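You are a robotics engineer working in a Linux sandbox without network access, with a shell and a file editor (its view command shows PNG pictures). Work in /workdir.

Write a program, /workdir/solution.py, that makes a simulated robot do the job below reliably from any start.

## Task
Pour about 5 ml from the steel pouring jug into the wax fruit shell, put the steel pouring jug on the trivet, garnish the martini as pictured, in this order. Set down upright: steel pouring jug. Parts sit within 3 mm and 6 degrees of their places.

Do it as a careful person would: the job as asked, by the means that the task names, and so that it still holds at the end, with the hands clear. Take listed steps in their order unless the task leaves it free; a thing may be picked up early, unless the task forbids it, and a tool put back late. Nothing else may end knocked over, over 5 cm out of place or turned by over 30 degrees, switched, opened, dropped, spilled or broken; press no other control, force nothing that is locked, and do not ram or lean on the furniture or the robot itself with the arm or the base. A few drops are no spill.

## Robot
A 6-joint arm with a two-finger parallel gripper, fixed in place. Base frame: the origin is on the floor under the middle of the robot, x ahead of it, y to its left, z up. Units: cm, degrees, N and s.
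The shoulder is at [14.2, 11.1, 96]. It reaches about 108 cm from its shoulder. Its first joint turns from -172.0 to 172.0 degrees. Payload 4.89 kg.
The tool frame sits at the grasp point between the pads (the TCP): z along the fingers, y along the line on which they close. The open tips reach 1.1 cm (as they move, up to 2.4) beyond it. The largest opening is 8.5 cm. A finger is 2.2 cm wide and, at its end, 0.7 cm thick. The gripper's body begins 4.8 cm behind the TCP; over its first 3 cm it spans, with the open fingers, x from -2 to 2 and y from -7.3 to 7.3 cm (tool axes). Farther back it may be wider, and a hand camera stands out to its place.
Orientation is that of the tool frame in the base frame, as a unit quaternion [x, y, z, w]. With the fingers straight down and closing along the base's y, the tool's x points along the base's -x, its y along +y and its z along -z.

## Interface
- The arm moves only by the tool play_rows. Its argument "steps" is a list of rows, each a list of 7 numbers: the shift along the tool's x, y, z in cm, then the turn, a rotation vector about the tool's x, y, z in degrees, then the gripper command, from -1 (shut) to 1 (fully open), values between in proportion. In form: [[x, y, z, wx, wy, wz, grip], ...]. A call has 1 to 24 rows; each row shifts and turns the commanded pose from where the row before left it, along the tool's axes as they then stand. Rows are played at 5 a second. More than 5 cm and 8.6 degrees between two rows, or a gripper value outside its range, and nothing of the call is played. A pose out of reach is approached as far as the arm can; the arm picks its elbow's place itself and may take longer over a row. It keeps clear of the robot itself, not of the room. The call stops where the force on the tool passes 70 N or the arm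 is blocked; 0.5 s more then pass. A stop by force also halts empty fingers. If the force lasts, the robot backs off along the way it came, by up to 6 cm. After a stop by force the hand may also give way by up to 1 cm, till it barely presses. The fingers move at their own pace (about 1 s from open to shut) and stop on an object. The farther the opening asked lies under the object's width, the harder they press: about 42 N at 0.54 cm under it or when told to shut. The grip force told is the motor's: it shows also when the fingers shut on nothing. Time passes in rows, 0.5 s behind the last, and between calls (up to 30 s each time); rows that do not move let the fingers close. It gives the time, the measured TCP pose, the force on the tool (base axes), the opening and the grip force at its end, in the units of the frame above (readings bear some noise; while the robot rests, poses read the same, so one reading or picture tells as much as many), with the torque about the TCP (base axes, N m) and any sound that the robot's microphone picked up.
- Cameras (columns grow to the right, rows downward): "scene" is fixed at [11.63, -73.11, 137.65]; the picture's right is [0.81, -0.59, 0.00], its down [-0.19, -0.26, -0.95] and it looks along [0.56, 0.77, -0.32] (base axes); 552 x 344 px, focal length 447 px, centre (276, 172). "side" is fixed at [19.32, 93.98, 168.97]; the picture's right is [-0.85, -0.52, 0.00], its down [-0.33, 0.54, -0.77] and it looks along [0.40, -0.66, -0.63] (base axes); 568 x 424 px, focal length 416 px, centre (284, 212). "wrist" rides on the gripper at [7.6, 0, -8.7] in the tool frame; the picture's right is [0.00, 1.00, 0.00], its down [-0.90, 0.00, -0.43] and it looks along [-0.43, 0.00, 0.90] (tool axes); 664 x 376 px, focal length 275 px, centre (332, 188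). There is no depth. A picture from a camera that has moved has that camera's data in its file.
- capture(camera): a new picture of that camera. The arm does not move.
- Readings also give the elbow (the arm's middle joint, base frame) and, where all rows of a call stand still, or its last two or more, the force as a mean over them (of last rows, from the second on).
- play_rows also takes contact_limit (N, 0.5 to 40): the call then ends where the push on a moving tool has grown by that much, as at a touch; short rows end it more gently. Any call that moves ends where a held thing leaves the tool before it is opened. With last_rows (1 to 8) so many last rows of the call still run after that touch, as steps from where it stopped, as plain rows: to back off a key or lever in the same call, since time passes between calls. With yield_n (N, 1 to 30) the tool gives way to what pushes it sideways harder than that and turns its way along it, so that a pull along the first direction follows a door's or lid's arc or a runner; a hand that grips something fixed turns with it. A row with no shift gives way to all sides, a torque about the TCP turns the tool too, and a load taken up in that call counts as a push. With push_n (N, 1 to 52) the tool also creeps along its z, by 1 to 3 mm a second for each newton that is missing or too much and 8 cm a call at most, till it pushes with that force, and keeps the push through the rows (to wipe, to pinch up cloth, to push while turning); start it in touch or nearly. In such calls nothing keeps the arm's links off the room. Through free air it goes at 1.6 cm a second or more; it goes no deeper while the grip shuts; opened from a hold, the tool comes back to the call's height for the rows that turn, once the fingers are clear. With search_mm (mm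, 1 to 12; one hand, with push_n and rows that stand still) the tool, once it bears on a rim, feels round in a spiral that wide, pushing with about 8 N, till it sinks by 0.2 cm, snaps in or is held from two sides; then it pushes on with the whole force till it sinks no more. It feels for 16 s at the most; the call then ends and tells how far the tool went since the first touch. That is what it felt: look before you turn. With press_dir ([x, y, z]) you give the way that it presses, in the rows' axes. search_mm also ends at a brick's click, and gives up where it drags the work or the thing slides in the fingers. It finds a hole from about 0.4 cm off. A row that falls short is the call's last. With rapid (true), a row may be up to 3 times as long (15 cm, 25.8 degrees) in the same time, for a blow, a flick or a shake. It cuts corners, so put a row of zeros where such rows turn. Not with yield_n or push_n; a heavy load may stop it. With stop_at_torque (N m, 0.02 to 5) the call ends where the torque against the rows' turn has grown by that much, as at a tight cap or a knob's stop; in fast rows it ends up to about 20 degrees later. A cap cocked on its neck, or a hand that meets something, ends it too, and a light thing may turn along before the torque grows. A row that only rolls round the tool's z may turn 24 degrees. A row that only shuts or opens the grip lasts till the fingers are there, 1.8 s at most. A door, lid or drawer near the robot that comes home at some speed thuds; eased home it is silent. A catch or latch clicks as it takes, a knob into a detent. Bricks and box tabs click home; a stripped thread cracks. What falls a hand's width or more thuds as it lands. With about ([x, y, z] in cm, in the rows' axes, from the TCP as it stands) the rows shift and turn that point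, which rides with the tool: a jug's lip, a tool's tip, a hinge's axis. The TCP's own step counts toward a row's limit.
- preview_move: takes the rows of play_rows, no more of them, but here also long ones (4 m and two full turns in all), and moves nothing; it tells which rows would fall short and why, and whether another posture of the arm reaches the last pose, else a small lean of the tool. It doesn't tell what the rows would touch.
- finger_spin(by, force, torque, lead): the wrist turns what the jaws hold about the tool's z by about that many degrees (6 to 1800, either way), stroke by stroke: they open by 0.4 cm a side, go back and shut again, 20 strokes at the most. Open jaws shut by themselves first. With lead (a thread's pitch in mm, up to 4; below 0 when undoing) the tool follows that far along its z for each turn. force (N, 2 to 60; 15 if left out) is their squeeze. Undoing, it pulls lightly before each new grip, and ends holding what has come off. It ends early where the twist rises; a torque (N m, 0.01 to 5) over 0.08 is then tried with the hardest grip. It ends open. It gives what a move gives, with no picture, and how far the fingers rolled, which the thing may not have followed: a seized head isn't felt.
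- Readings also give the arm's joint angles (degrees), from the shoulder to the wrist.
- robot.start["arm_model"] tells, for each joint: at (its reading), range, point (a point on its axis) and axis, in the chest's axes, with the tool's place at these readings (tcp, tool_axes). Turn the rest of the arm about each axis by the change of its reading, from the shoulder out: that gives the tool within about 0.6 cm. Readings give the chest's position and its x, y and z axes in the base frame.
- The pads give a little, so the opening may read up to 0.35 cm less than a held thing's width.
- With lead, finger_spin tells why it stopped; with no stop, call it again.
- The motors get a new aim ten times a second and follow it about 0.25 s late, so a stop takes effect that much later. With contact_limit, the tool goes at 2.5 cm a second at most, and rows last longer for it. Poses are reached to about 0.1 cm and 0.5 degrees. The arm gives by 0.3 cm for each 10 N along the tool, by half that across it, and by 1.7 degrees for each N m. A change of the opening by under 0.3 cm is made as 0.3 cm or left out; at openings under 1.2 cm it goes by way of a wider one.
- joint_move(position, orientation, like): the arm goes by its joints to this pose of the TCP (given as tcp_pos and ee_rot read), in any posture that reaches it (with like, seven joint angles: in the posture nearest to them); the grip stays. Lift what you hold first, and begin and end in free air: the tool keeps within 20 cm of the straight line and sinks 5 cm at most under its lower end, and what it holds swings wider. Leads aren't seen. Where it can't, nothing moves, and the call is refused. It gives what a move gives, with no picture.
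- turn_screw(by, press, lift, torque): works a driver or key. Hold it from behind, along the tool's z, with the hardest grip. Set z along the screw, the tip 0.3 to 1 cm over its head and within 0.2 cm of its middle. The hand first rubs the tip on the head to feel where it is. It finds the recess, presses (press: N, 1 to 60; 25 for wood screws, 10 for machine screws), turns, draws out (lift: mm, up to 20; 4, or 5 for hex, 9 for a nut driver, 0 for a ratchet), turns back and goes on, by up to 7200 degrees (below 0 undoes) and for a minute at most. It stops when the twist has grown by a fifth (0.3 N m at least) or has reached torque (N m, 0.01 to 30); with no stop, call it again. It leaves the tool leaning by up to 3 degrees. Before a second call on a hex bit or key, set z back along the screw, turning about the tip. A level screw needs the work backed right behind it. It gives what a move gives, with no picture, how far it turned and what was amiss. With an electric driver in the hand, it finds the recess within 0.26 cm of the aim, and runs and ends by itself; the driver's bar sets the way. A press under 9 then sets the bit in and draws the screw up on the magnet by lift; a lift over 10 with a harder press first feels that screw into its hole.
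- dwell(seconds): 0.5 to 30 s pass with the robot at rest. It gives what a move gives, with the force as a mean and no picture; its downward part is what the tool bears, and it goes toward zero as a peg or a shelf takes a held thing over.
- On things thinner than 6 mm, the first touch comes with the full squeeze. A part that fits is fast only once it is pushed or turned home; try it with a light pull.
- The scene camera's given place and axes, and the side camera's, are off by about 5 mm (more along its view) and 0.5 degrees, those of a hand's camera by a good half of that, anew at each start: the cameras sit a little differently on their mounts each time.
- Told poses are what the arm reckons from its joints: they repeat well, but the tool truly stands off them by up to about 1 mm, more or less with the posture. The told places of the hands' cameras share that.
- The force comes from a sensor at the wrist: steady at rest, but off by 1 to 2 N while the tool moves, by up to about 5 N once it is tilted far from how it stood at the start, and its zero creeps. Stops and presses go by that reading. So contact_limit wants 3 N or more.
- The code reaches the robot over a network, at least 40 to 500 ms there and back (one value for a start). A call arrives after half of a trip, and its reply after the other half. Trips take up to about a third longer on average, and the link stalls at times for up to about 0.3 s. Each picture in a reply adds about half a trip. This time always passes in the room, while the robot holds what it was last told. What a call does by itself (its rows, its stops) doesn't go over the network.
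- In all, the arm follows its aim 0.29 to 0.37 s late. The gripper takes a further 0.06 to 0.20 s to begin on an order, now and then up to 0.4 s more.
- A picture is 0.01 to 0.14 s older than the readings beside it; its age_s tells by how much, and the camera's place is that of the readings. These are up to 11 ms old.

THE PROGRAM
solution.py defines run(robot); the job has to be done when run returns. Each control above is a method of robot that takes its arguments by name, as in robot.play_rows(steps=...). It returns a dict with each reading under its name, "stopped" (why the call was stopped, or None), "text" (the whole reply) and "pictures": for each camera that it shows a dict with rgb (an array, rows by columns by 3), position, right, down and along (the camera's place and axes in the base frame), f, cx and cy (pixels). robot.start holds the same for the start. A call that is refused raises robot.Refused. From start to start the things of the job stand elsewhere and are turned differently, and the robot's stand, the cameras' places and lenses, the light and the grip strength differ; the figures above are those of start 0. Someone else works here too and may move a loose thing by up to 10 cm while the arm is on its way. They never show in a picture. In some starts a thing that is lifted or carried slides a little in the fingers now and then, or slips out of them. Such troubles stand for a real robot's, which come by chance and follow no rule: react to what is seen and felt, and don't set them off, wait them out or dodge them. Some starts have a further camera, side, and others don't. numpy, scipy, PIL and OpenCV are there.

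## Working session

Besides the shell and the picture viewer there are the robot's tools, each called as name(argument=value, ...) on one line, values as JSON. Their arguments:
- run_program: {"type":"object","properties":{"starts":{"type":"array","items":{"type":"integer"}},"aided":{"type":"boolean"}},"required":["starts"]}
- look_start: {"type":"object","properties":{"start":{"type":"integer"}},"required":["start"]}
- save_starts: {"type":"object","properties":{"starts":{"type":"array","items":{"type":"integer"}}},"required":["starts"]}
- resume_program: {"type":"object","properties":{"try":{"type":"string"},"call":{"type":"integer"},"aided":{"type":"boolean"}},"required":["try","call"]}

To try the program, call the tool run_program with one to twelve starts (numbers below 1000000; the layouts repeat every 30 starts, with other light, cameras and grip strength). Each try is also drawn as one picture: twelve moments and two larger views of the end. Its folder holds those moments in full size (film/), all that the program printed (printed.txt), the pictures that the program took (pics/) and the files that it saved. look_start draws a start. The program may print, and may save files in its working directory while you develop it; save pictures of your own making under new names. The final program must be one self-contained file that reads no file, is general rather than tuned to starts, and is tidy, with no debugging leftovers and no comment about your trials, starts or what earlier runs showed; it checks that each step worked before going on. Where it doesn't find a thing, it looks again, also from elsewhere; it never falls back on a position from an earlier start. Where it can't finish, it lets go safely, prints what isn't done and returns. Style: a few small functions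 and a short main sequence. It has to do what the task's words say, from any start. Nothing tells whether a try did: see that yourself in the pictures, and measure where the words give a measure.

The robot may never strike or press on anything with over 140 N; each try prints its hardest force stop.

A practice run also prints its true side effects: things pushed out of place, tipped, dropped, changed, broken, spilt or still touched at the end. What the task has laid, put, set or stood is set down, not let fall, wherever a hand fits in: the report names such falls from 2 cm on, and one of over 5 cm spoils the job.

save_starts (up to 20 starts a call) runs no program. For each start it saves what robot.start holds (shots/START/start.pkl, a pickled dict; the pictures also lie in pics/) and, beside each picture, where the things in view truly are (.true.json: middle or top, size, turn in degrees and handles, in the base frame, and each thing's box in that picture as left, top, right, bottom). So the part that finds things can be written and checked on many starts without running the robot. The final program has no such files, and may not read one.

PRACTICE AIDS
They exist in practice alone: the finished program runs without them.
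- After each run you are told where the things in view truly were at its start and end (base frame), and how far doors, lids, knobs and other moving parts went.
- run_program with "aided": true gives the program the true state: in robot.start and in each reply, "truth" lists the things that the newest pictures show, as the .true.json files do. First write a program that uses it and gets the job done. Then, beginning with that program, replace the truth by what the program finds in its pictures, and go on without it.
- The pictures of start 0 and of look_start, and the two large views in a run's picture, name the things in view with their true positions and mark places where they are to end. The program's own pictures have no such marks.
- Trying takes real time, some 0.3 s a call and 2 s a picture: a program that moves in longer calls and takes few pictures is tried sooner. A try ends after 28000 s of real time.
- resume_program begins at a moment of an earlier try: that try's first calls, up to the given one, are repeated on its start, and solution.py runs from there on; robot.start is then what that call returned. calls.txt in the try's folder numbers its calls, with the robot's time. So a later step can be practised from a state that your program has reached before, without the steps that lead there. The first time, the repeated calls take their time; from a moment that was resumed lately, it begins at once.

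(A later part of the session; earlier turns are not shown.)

View /workdir/dev/m.png

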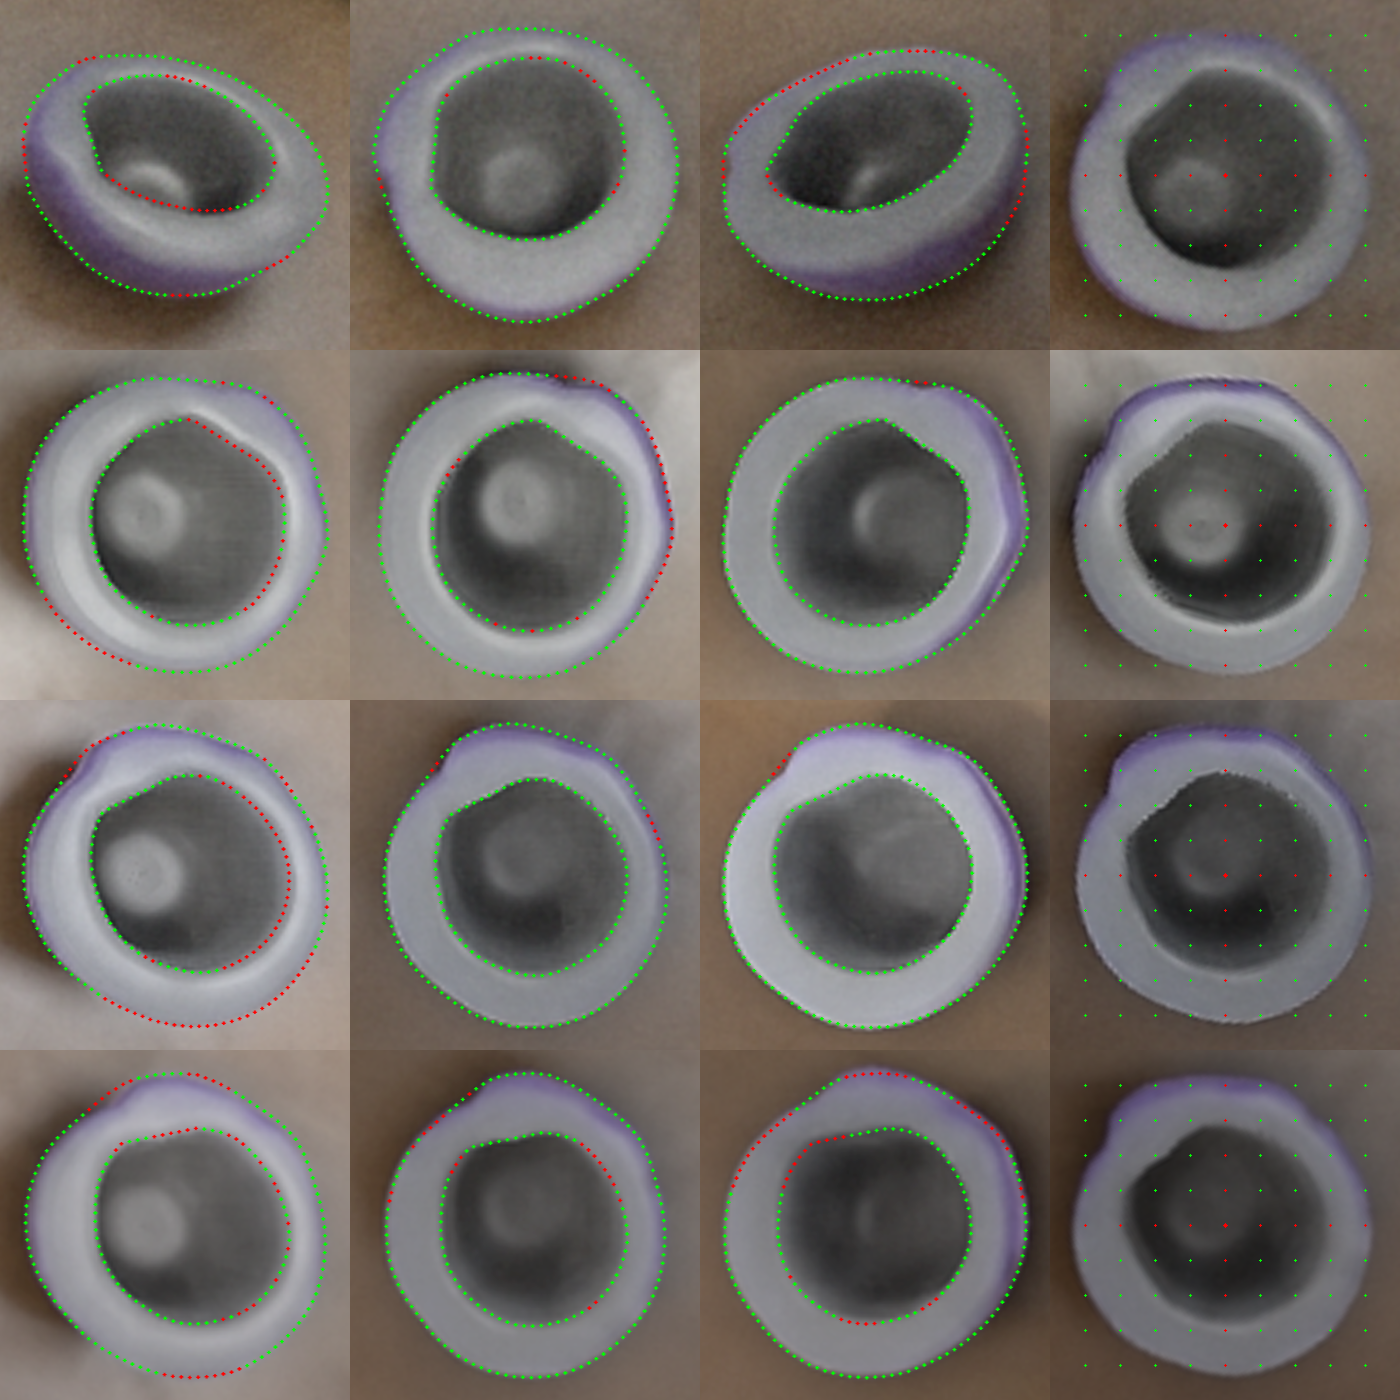

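```bash
cd /workdir; ls; ls src dev runs; wc -l src/*.py; cat src/10_geom.py src/20_arm.py
```

```text
dev
pics
runs
shots
solution.py
src
start0
dev:
ba.py
base0.py
crops.py
e1.py
e2.py
e3.py
e4.py
e5.py
e6.py
k.py
m.png
m1.py
m10.py
m2.png
m2.py
m3.py
m4.py
m5.py
m6.py
m7.py
m8.py
m9.py
mock.py
mont.py
mounts.pkl
s1.py
s10.py
s2.py
s3.py
s4.py
s5.py
s6.py
s7.py
s8.py
s9.py
shell.pkl
show.py
spy.py
swirls.pkl
t1.py
t2.py
util.py
x0.py

runs:
003_start2
004_start24
005_start24
006_start11
006_start26
006_start4
006_start5
007_start19
007_start24
008_start28
009_start14
009_start28
010_start28
011_start0
011_start14
011_start28
011_start5
012_start0
012_start14
012_start19
012_start28
012_start5
013_start0
013_start14
013_start19
013_start28
013_start5
014_start0
014_start14
014_start19
014_start28
014_start5

src:
10_geom.py
20_arm.py
25_vision.py
30_things.py
40_hand.py
  101 src/10_geom.py
   99 src/20_arm.py
  176 src/25_vision.py
   89 src/30_things.py
  113 src/40_hand.py
  578 total
import copy
import functools
import itertools

import cv2
import numpy as np
from scipy import ndimage, optimize
from scipy.spatial.transform import Rotation

# ---------------------------------------------------------------- geometry (cm, degrees, 4 x 4 poses)

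X, Y, Z = np.eye(3)


def unit(v):
    v = np.asarray(v, float)
    return v / np.maximum(np.linalg.norm(v, axis=-1, keepdims=True), 1e-9)


def pose(p=(0, 0, 0), R=np.eye(3)):
    T = np.eye(4)
    T[:3, :3], T[:3, 3] = R, p
    return T


def shift(x=0., y=0., z=0.):
    return pose((x, y, z))


def turn(axis, degrees=1.):
    return pose(R=cv2.Rodrigues(np.radians(np.asarray(axis, float) * degrees))[0])


def nudge(step):
    """The pose of a shift followed by a rotation vector."""
    return pose(step[:3]) @ turn(step[3:6])


def step_of(T):
    return np.r_[T[:3, 3], Rotation.from_matrix(T[:3, :3]).as_rotvec(degrees=True)]


def inv(T):
    return pose(-T[:3, :3].T @ T[:3, 3], T[:3, :3].T)


def apply(T, points):
    return np.asarray(points, float) @ T[:3, :3].T + T[:3, 3]


def wrap(angle, period=360.):
    return (angle + period / 2) % period - period / 2


def bearing(v):
    return np.degrees(np.arctan2(v[1], v[0]))


def tilt_of(T):
    return np.degrees(np.arccos(np.clip(T[2, 2], -1, 1)))


def ring(radius, z=0., centre=(0, 0), n=48):
    a = np.linspace(0, 2 * np.pi, n, endpoint=False)
    return np.c_[centre[0] + radius * np.cos(a), centre[1] + radius * np.sin(a), np.full(n, z)]


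def lathe(*profile, n=32):
    """Rings of the given (radius, z)."""
    return np.vstack([ring(radius, z, n=n) for radius, z in profile])


def block(xs, ys, zs):
    return np.array(list(itertools.product(xs, ys, zs)), float)


def balls(a, b, radius, end_radius=None):
    """A row of spheres (x, y, z, r) from a to b."""
    n = int(np.linalg.norm(np.subtract(b, a)) / max(radius, .5)) + 2
    return np.linspace([*a, radius], [*b, end_radius or radius], n)


def carried(T, spheres):
    return np.c_[apply(T, spheres[:, :3]), spheres[:, 3]]


def line(A, B, pace=1., extra_turn=0., eased=False):
    """Poses from A to B, one for each row; the turn about the vertical may go the other way round."""
    q = Rotation.from_matrix((B @ inv(A))[:3, :3]).as_quat()
    spin = wrap(2 * np.degrees(np.arctan2(q[2], q[3])))
    spin -= np.sign(spin) * extra_turn
    rest = step_of(inv(turn(Z, spin) @ A) @ B)[3:]
    rows = max(np.linalg.norm((B - A)[:3, 3]) / 4.5, np.hypot(spin, np.linalg.norm(rest)) / 7.6) / pace
    shares = np.linspace(0, 1, int(rows * (1.6 if eased else 1)) + 2)[1:]
    return [pose(A[:3, 3] + s * (B - A)[:3, 3], (turn(Z, spin * s) @ A @ turn(rest, s))[:3, :3])
            for s in (np.sin(shares * np.pi / 2) ** 2 if eased else shares)]


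def apart(A, B):
    """The distance and the angle between two poses."""
    return np.linalg.norm(step_of(inv(A) @ B).reshape(2, 3), axis=1)


# ---------------------------------------------------------------- the arm's build

SHOULDER, UPPER_ARM, FOREARM, WRIST_SIDE, WRIST_STEP, HAND = np.array([6., 0, 96]), 42.5, 39.2, 13.4, 10., 24.2
JOINT_RANGE = np.array([[-160, -80, 16, -58, 16, -168], [160, 100, 152, 250, 164, 168]])
FULL_OPEN, TABLE = 8.5, 90.
FINGERS_DOWN = turn(Y, 180)


def joints(T):
    """The joint angles for a tool pose, elbow up; None if it is out of reach."""
    w = T[:3, 3] - HAND * T[:3, 2] - SHOULDER
    if np.hypot(w[0], w[1]) < 22:
        return None
    base = np.arctan2(w[1], w[0]) - np.arcsin(WRIST_SIDE / np.hypot(w[0], w[1]))
    c, s = np.cos(base), np.sin(base)
    x, z, w = np.array([T[:3, 0], T[:3, 2], w]) @ [[c, -s, 0], [s, c, 0], [0, 0, 1]]
    pitch = np.arctan2(-z[0], -z[2])
    u = np.array([np.cos(pitch), 0, -np.sin(pitch)])
    j = w - WRIST_STEP * u
    c = (j[0] ** 2 + j[2] ** 2 - UPPER_ARM ** 2 - FOREARM ** 2) / (2 * UPPER_ARM * FOREARM)
    if abs(c) > 1:
        return None
    elbow = np.arccos(c)
    lift = np.arctan2(j[0], j[2]) - np.arctan2(FOREARM * np.sin(elbow), UPPER_ARM + FOREARM * c)
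    roll = np.arctan2(np.linalg.det([x, u, z]), -x @ u)
    q = np.degrees([base, lift, elbow, lift + elbow - pitch, np.arccos(np.clip(z[1], -1, 1)), roll])
    return q if ((q > JOINT_RANGE[0]) & (q < JOINT_RANGE[1])).all() else None


def links(q):
    """The poses of the elbow and of the first wrist joint."""
    elbow = pose(SHOULDER) @ turn(Z, q[0]) @ turn(Y, q[1]) @ shift(z=UPPER_ARM) @ turn(Y, q[2])
    return elbow, elbow @ shift(z=FOREARM) @ turn(Y, -q[3])


def tip_reach(opening):
    """How far the finger tips lie beyond the TCP."""
    return np.sqrt(5.7 ** 2 - (opening / 2 - .6) ** 2) - 3.3


FOREARM_BALLS = balls((0, .7, 0), (0, .7, FOREARM), 6.5, 5.5)
WRIST_BALLS = np.vstack([balls((0, -1, 0), (0, WRIST_SIDE, 0), 5.5), balls((-3, WRIST_SIDE, 0), (WRIST_STEP, WRIST_SIDE, 0), 5.3)])
BODY_BALLS = np.vstack([balls((0, 0, -12), (0, 0, -27), 4.4), balls((0, -2, -6.8), (0, 2, -6.8), 2.4),
                        balls((-4.4, 0, -9.9), (-4.4, 0, -11), 2.2), balls((4, 0, -12), (7, 0, -10.5), 1.2),
                        balls((8.2, -.6, -10.1), (8.2, .6, -10.1), 2.3)])


@functools.cache
def hand_balls(opening):
    tip, y = tip_reach(opening), opening / 2
    finger = np.vstack([balls((x, y + .38, tip - .38), (x, y + .55, tip - 3.6), .4, .58) for x in (-.7, .7)] +
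                       [balls((x, y + 1.3, tip - 4.6), (x, y * .55 + 3.4, tip - 6.2), 1.3) for x in (-.8, .8)] +
                       [balls((0, y * .55 + 3.6, tip - 6.4), (0, y * .2 + 4.8, -8.6), 1.9)] +
                       [balls((x, y + .8, tip - 4.8), (x, 1.3, -7.5), 1.) for x in (-1, 1)])
    return np.vstack([BODY_BALLS, finger, finger * [1, -1, 1, 1]])


def slab(half_x, half_y, bottom, top, centre=(0, 0)):
    return [*centre, half_x, half_y, .01, .01, bottom, top]


def cone(bottom_radius, top_radius, bottom, top, centre=(0, 0)):
    return [*centre, 0, 0, bottom_radius, top_radius, bottom, top]


def skin(solids):
    """Points on slabs and cones, as spheres of no size."""
    rings = [(ring(r0 + s * (r1 - r0), z0 + s * (z1 - z0), n=16 if r1 > 1 else 5), a, b, x, y)
             for x, y, a, b, r0, r1, z0, z1 in solids for s in np.linspace(0, 1, int((z1 - z0) / 2.5) + 2)]
    points = np.vstack([p + np.sign(p) * [a, b, 0] + [x, y, 0] for p, a, b, x, y in rings])
    return np.c_[points, np.zeros(len(points))]


class Space:
    """The table and the solids on it, given as (pose, solids) pairs."""

    def __init__(self, placed):
        frames = np.array([inv(T @ shift(*solid[:2])) for T, solids in placed for solid in solids]).reshape(-1, 4, 4)
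        self.turns, self.shifts = frames[:, :3, :3], frames[:, :3, 3:]
        self.sizes = np.reshape([solid[2:] for _, solids in placed for solid in solids], (-1, 6)).T[:, :, None]

    def gap(self, spheres):
        x, y, z = (self.turns @ spheres[:, :3].T + self.shifts).transpose(1, 0, 2)
        a, b, r0, r1, z0, z1 = self.sizes
        level, flare = z.clip(z0, z1), (r1 - r0) / (z1 - z0)
        side = (np.hypot((abs(x) - a).clip(0), (abs(y) - b).clip(0)) - r0 - flare * (level - z0)) / np.hypot(1, flare)
        distance = np.hypot(side.clip(0), z - level).min(0, initial=99)
        return (np.minimum(distance, spheres[:, 2] - TABLE) - spheres[:, 3]).min()

    def room(self, T, opening, load=np.zeros((0, 4))):
        """How clear the arm and its load are at a tool pose."""
        q = joints(T)
        if q is None:
            return -9.
        elbow, wrist = links(q)
        hand = np.vstack([hand_balls(round(opening, 1)), load])
        return self.gap(np.vstack([carried(elbow, FOREARM_BALLS), carried(wrist, WRIST_BALLS), carried(T, hand)]))
```

```bash
cd /workdir; cat src/25_vision.py src/30_things.py
```

```text
# ---------------------------------------------------------------- pictures and outline fitting

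MOUNT = pose((7.62, 0, -8.64), np.array([[0, 1, 0], [-.9028, 0, -.4301], [-.4301, 0, .9028]]).T)
SHADES = dict(dark=(-.33, -.33, -.33), light=(.33, .33, .33), pale=(-.6, .1, .9), pink=(.7, -1.2, .5), green=(-.9, 1.3, -.4),
              yellow=(.5, .5, -1), red=(.9, -.9, 0), brown=(.1, -.9, .3), steel=(-1., -.2, .7), violet=(.3, -1.5, 1.2))


def sample(image, uv):
    """Interpolated picture values at pixel places of any shape."""
    flat = uv.reshape(-1, 2).astype(np.float32)
    padded = np.vstack([flat, np.zeros((512 - len(flat) % 512, 2), np.float32)]).reshape(-1, 512, 2)
    values = cv2.remap(image, padded, None, cv2.INTER_LINEAR, borderMode=cv2.BORDER_REPLICATE)
    return values.reshape(-1, *image.shape[2:])[:len(flat)].reshape(uv.shape[:-1] + image.shape[2:])


def told_tool(picture):
    """The tool pose that goes with a wrist picture."""
    axes = np.array([picture["right"], picture["down"], picture["along"]]).T
    return pose(picture["position"], Rotation.from_matrix(axes).as_matrix()) @ inv(MOUNT)


def finger_pieces(opening):
    """Convex pieces that cover the fingers in a wrist picture."""
    tip, y = tip_reach(opening), opening / 2
    pad = block((-1.12, 1.12), (y, y + .75), (tip - 3.8, tip))
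    back = np.vstack([block((-.8, .8), (y + .7, y + 1.3), (tip - 4, tip - .6)), block((-1, 1), (y, y + 2.4), (tip - 5, tip - 3.8))])
    link = np.vstack([block((-2, 2), (y + .2, y + 2.9), (tip - 5.5, tip - 3.7)), block((-2, 2), (y * .4, y * .5 + 5.2), (-7.4, -6))])
    body = block((-2, 2), (-4, 4), (-7.4, -4.8))
    return [piece * [1, side, 1] for piece in (pad, back, link) for side in (1, -1)] + [body]


class View:
    """A wrist picture, the pose of the tool that took it and the mask of what the hand leaves free."""

    def __init__(self, picture, tool, opening, mount):
        self.tool, self.f, self.centre = tool, picture["f"], np.array([picture["cx"], picture["cy"]]) - .5
        self.log, self.shades = np.log(picture["rgb"].astype(np.float32) + 12), {}
        self.remount(mount)
        self.free = np.pad(np.ones(np.subtract(self.log.shape[:2], 6), np.float32), 3)
        self.free = self.behind(tool, finger_pieces(opening)).free

    def remount(self, mount):
        self.mount, self.camera = mount, self.tool @ mount

    def behind(self, T, pieces):
        """The same view without what some convex pieces hide."""
        view, cover = copy.copy(self), np.zeros_like(self.free)
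        for piece in pieces:
            cv2.fillConvexPoly(cover, cv2.convexHull(self.project(apply(T, piece)).round().astype(np.int32)), 1)
        view.free = self.free * (1 - cv2.dilate(cover, np.ones((5, 5))))
        return view

    def project(self, points, camera=None):
        q = apply(inv(self.camera if camera is None else camera), points)
        return q[..., :2] / np.maximum(q[..., 2:], .5) * self.f + self.centre

    def shade(self, name, blur=.7):
        key = name.strip("±"), blur
        if key not in self.shades:
            self.shades[key] = cv2.GaussianBlur(self.log @ np.float32(SHADES[key[0]]), None, blur)
        return self.shades[key]


def moved(T, looks):
    return [(shade, [apply(T, piece) for piece in pieces]) for shade, pieces in looks]


def outline(view, T, pieces, spacing):
    """Points (in the thing's frame), outward picture normals and pixels along the outline of a union of convex pieces."""
    hulls, points, normals, owners = [], [], [], []
    for k, piece in enumerate(pieces):
        uv = view.project(apply(T, piece)).astype(np.float32)
        order = cv2.convexHull(uv, returnPoints=False)[:, 0]
        order = np.r_[order, order[0]]
        sides = np.diff(uv[order], axis=0)
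        run = np.r_[0, np.cumsum(np.linalg.norm(sides, axis=1))]
        at = np.linspace(0, run[-1], int(np.clip(run[-1] / spacing, 8, 300)), endpoint=False) + 1e-3
        side_normals = unit(sides[:, ::-1] * [1, -1])
        hulls.append((side_normals, np.sum(side_normals * uv[order[:-1]], 1)))
        points.append(np.array([np.interp(at, run, c) for c in piece[order].T]).T)
        normals.append(side_normals[np.searchsorted(run, at).clip(1, len(sides)) - 1])
        owners.append(np.full(len(at), k))
    points, normals, owners = map(np.concatenate, (points, normals, owners))
    uv = view.project(apply(T, points))
    shown = sample(view.free, uv) > .9
    for k, (side_normals, offsets) in enumerate(hulls):
        shown &= (owners == k) | ((uv @ side_normals.T - offsets).max(1) > .3)
    return points[shown], normals[shown], uv[shown]


def edges(view, T, looks, spacing=2.5):
    """For each look (shade, pieces) of a thing that shows: its number, its shade and its outline."""
    found = [(k, shade, *outline(view, T, pieces, spacing)) for k, (shade, pieces) in enumerate(looks)]
    return [edge for edge in found if len(edge[2]) > 2]


def edge_offsets(view, shade, normals, uv, reach):
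    """How far along each normal the nearest strong edge lies, and how clear it is (0 to 1)."""
    steps = np.arange(-reach - 1, reach + 1.01, .5)
    places = uv[:, None] + steps[:, None] * normals[:, None]
    profile = ndimage.uniform_filter1d(sample(view.shade(shade), places), 3, axis=0, mode="nearest")
    drop = (profile[:, :-4] - profile[:, 4:]) * (sample(view.free, places[:, 2:-2]) > .9)
    drop, steps = abs(drop) if "±" in shade else drop, steps[2:-2]
    best = (drop * np.exp(-.5 * (steps / reach) ** 2))[:, 1:-1].argmax(1) + 1
    left, peak, right = (drop[np.arange(len(uv)), best + k] for k in (-1, 0, 1))
    fine = .25 * (right - left) / np.maximum(2 * peak - left - right, 1e-6)
    return steps[best] + fine.clip(-.5, .5), np.clip(peak / .12 - .15, 0, 1) * (abs(fine) < .5)


def motion(project):
    """Pixel motion per unit of each of the six pose steps."""
    return (np.stack([project(D) for D in SMALL_STEPS], -1) - project(np.eye(4))[..., None]) * 1e2


SMALL_STEPS = [nudge(step) for step in np.eye(6) * 1e-2]


def refine(looks, T, views, slack, reaches=(5, 4, 3, 2, 2), mount_slack=None):
    """Fit a thing's pose to the edges in the views; slack is how far it may move along and about its own axes.

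    With mount_slack the views' camera may move on the hand, too. Gives the pose and the share of the outline on edges."""
    start, mount, swell = T, views[0].mount, np.eye(len(looks))
    prior = 1 / np.maximum(np.r_[slack, mount_slack or [0] * 6, [.15] * len(looks)], 1e-4) ** 2
    for reach in reaches:
        rows, found = [], []
        for view in views:
            for k, shade, points, normals, uv in edges(view, T, looks):
                by_thing = motion(lambda D: view.project(apply(T @ D, points)))
                by_mount = motion(lambda D: view.project(apply(T, points), view.tool @ D @ view.mount)) if mount_slack else 0 * by_thing
                rows.append(np.c_[np.einsum("nk,nkj->nj", normals, np.dstack([by_thing, by_mount])), swell[[k] * len(uv)]])
                found.append(edge_offsets(view, shade, normals, uv, reach))
        if not rows:
            return start, 0.
        rows, (offsets, clear) = np.vstack(rows), np.hstack(found)
        so_far = np.r_[step_of(inv(start) @ T), step_of(views[0].mount @ inv(mount)), [0] * len(looks)]
        step = np.zeros(len(prior))
        for scale in reach * np.array([.7, .5, .4, .35, .35]):
            weights = clear / (1 + ((offsets - rows @ step) / scale) ** 2) ** 2
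            step = np.linalg.solve(rows.T * weights @ rows + np.diag(prior), rows.T @ (weights * offsets) - prior * so_far)
        T = T @ nudge(step[:6])
        for view in views if mount_slack else ():
            view.remount(nudge(step[6:12]) @ view.mount)
    return T, np.mean(clear * (abs(offsets - rows @ step) < 1.2))


def scan(looks, poses, views, offsets, blur, keep):
    """Score each pose at each world offset by the edges along its outline. Gives the best few poses."""
    results = []
    for T in poses:
        total, count = np.zeros(len(offsets)), 20
        for view in views:
            for _, shade, points, normals, _ in edges(view, T, looks, 3 * blur):
                uv = view.project(apply(T, points) + offsets[:, None])
                drop = sample(view.shade(shade, blur), uv - blur * normals) - sample(view.shade(shade, blur), uv + blur * normals)
                drop = abs(drop) if "±" in shade else drop
                total, count = total + (np.tanh(drop / .15) * sample(view.free, uv)).sum(1), count + len(points)
        results.append((total.max() / count, pose(offsets[total.argmax()]) @ T))
    return [T for _, T in sorted(results, key=lambda result: -result[0])[:keep]]


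def lattice(reach, step, axes=(X, Y)):
    """Offsets within a reach along some axes."""
    steps = np.array(list(itertools.product(np.arange(-(reach // step), reach // step + 1) * step, repeat=len(axes))))
    return steps[np.linalg.norm(steps, axis=1) <= reach] @ np.array(axes)


def mount_by_pads(view):
    """The camera's place on the hand, from where it sees the open pads."""
    face = np.array([[x * side, 4.29, z] for x, z in ((1.12, -2.7), (1.12, .7), (.79, 1.11)) for side in (1, -1)])
    pad = np.vstack([face, face + [0, .11, 0]])
    looks, bare = [("dark", [pad, pad * [1, -1, 1]])], copy.copy(view)
    bare.free = np.float32(np.indices(view.free.shape)[0] < view.project(apply(view.tool, [1.1, 4.3, -2.1]))[1])
    guess = scan(looks, [view.tool], [bare], lattice(1.1, .15, (X, Y, Z)), 2, 1)[0]
    return inv(refine(looks, guess, [bare], [.3, .3, .3, 0, 0, 0])[0]) @ view.tool @ view.mount


# ---------------------------------------------------------------- the things, each in a frame at the middle of its foot

class Thing:
    """Looks are (shade, convex pieces) pairs; grips are (cost, tool pose, width); slack is how freely it rests."""

    def __init__(self, name, looks, solids, middle, grips=(), slack=(.3, .3, .1, .5, .5, 5)):
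        self.name, self.looks, self.solids, self.middle = name, looks, solids, np.array(middle, float)
        self.grips, self.slack, self.pose = list(grips), list(slack), None

    def centre(self):
        return apply(self.pose, self.middle)


def grips(point, width, azimuths, leans, depth=0., ideal=0.):
    """Ways to hold a thing with the finger tips a depth beyond a point; a positive lean raises the camera."""
    return [(abs(lean - ideal) / 40, pose(point) @ turn(Z, azimuth) @ FINGERS_DOWN @ turn(Y, lean) @ shift(z=depth - tip_reach(width)), width)
            for azimuth in azimuths for lean in leans]


def petals(count, foot, reach, top):
    t = ring(1, n=14)
    along = (1 + t[:, 0]) / 2
    petal = np.c_[.1 + (reach - .1) * along, .54 * t[:, 1], foot + (top - foot) * along]
    return [apply(turn(Z, 360 / count * k), petal) for k in range(count)]


def swirl_lobes():
    profile = (1.53, 0), (1.7, .3), (1.66, .85), (1.18, 1.38), (.3, 2), (0, 2), (0, 0)
    lobe = np.array([apply(turn(Z, angle - 13 * z), [radius * share, 0, z])
                     for radius, z in profile for angle, share in ((-22.5, .83), (-8, .96), (0, 1), (8, .96), (22.5, .83))])
    return [apply(turn(Z, 45 * k), lobe) for k in range(8)]


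def rounded_plate(half_x, half_y, radius, z):
    corner = ring(radius, z, n=24)
    return corner + np.sign(corner[:, :2].round(6)) @ [[half_x - radius, 0, 0], [0, half_y - radius, 0]]


ALL_ROUND = range(0, 360, 15)
LIP = np.array([6., 0, 15.5])
BOARD_TOP, MARTINI_TOP, TRIVET_TOP = 1.8, 15.9, 1.8

jug = Thing("steel pouring jug",
            [("steel", [np.vstack([ring(5.2, 15.5, n=96), LIP + [0, .33, 0], LIP - [0, .33, 0]])]),
             ("±steel", [np.array([[x, y, z] for x, z in ((-5.6, 13.8), (-7.4, 14.25), (-8.9, 13)) for y in (-1.2, 1.2)])])],
            [cone(5.2, 5.2, 0, 15.5), cone(.5, 1.4, 12.5, 15.5, (4.6, 0)), slab(2.3, 1.2, 3.2, 14.3, (-7.4, 0))], (0, 0, 15.5),
            [grip for side in (1, -1) for grip in grips(apply(turn(Z, side * 136), (5.1, 0, 13.85)), .6, [side * 226], [30], 1.9)],
            (.3, .3, .1, .1, .1, 5))
shell = Thing("wax fruit shell", [("pale", [lathe((1.4, 0), (1.88, .7), (2.1, 1.5), (2.1, 2.05))]), ("dark", [ring(1.41, 2.08)])],
              [cone(1.7, 2.2, 0, 2.1)], (0, 0, 2), grips((0, 0, 1.5), 4.2, ALL_ROUND, (0, -15, 15), .7), (.3, .3, .1, .1, .1, 0))
trivet = Thing("trivet", [("steel", [ring(9, TRIVET_TOP - .3)])], [cone(9, 9, 0, TRIVET_TOP)], (0, 0, TRIVET_TOP), slack=(.5, .5, .1, 0, 0, 0))
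board = Thing("serving board",
              [("±brown", [rounded_plate(12, 7, 1.5, BOARD_TOP)]), ("dark", [ring(3.88, BOARD_TOP - .03, (-6, 1))]),
               ("dark", [ring(1.92, BOARD_TOP - .03, (6, 3))]), ("dark", [ring(.24, BOARD_TOP - .03, (.9, -4.1), 16)]),
               ("dark", [block((4.97, 10.23), (-4.41, -3.99), [BOARD_TOP - .03])])],
              [slab(12, 7, 0, BOARD_TOP)], (0, 0, BOARD_TOP), slack=(.3, .3, .1, 0, 0, 2))
martini = Thing("martini candle",
                [("light", [ring(4.5, MARTINI_TOP)]), ("dark", [block((-2.88, -2.12), (-2.47, .47), [MARTINI_TOP - .04])]),
                 ("dark", [ring(.38, MARTINI_TOP - .04, (-1.2, 2.8), 16)]), ("±dark", [ring(1.6, MARTINI_TOP - .04, (2.4, 0))]),
                 ("yellow", [lathe((.5, 9), (1.9, 11), (2.9, 12.5), (3.55, 13.7))])],
                [cone(3.7, 3.7, 0, .4), cone(.4, .4, 0, 9), cone(.7, 3.7, 8.7, 13.5), cone(3.7, 4.85, 13.5, 16.4), cone(.1, .1, 16, 17.1)],
                (0, 0, 14), grips((0, 0, 5.4), .76, ALL_ROUND, (-62, -68, -75, 70, 80, 90, -90), 1.5, -68))
shot = Thing("shot glass candle", [("pink", [lathe((1.79, .82), (2.08, 5.7))]), ("green", [lathe((.11, 5.7), (.11, 8.4), n=8)])],
             [cone(1.85, 2.15, 0, 5.75), cone(.1, .1, 5.7, 8.4)], (0, 0, 4),
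             grips((0, 0, 4.6), 4.2, ALL_ROUND, (0, -20, 20, -45, 45, -60, 60), 1.1), (.3, .3, .1, .3, .3, 0))
swirl = Thing("wax cream swirl", [("pale", swirl_lobes()), ("dark", [ring(.17, 1.92, n=12)])], [cone(1.6, 1.6, 0, .9), cone(1.6, .3, .9, 2)],
              (0, 0, 1), grips((0, 0, .6), 3.2, range(-8, 352, 45), (0, -15, 15), .35))
blossom = Thing("wax jasmine blossom",
                [("pale", petals(6, 2.7, 1.86, 3.45) + petals(5, 2.85, 1.27, 4.03)), ("green", [lathe((.1, 0), (.16, .12), (.16, 2.55), n=12)]),
                 ("yellow", [lathe((.37, 3.15), (.18, 3.6), n=12)])],
                [cone(.17, .17, 0, 2.6), cone(.4, 1.8, 2.6, 3.4), cone(1.8, 1.3, 3.4, 4)], (0, 0, 3),
                grips((0, 0, 3.4), 3.3, range(0, 360, 30), (-45, -30, -15, 0, 15, 30, 45), .8, -30), (.3, .3, .1, 3, 3, 8))
sign = Thing("name sign", [("steel", [block((-2.5, 2.5), (-.15, .15), (0, 4))])], [slab(2.5, .15, 0, 4)], (0, 0, 2.5),
             grips((0, 0, 2.8), .3, (0, 180), (0, -15, 15, -30, 30), .7), (.3, .3, .1, 2, .3, 5))
lime = Thing("wax lime slice", [("green", [apply(shift(z=1.7) @ turn(X, 90), lathe((1.68, -.2), (1.68, .2), (1.45, -.36), (1.45, .36)))])],
             [slab(1.7, .3, 0, 3.4)], (0, 0, 2), grips((0, 0, 2.3), .6, (0, 180), (0, -15, 15, -30, 30), .6), (.3, .3, .1, 2, 0, 5))
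straw = Thing("striped wax straw", [("violet", [lathe((.29, 0), (.29, 8), n=12)]), ("red", [lathe((.29, 7.3), (.29, 8), n=12)])],
              [cone(.3, .3, 0, 8)], (0, 0, 5), grips((0, 0, 6.2), .6, ALL_ROUND, (0, -20, 20, -40, 40), 1.4), (.3, .3, .1, 2, 2, 0))
garnish_board = Thing("garnish board", [], [slab(12, 12, 0, 1.4)], (0, 0, 1.4))
leaflet = Thing("leaflet", [], [slab(6, 24, -3, 27, (6, 0))], (0, 0, 13))
surroundings = Thing("surroundings", [], [slab(40, 20, 0, 14, (0, -35)), slab(10, 20, 0, 24, (24, -15)), slab(10, 99, 0, 80, (38, 50)),
                                          slab(50, 20, 0, 30, (0, 150))], (0, 0, 0))
THINGS = [jug, shell, trivet, board, martini, shot, swirl, blossom, sign, lime, straw, garnish_board, leaflet, surroundings]


def space(*without, extra=()):
    return Space([(thing.pose, thing.solids) for thing in THINGS if thing.pose is not None and thing not in without] + list(extra))
```

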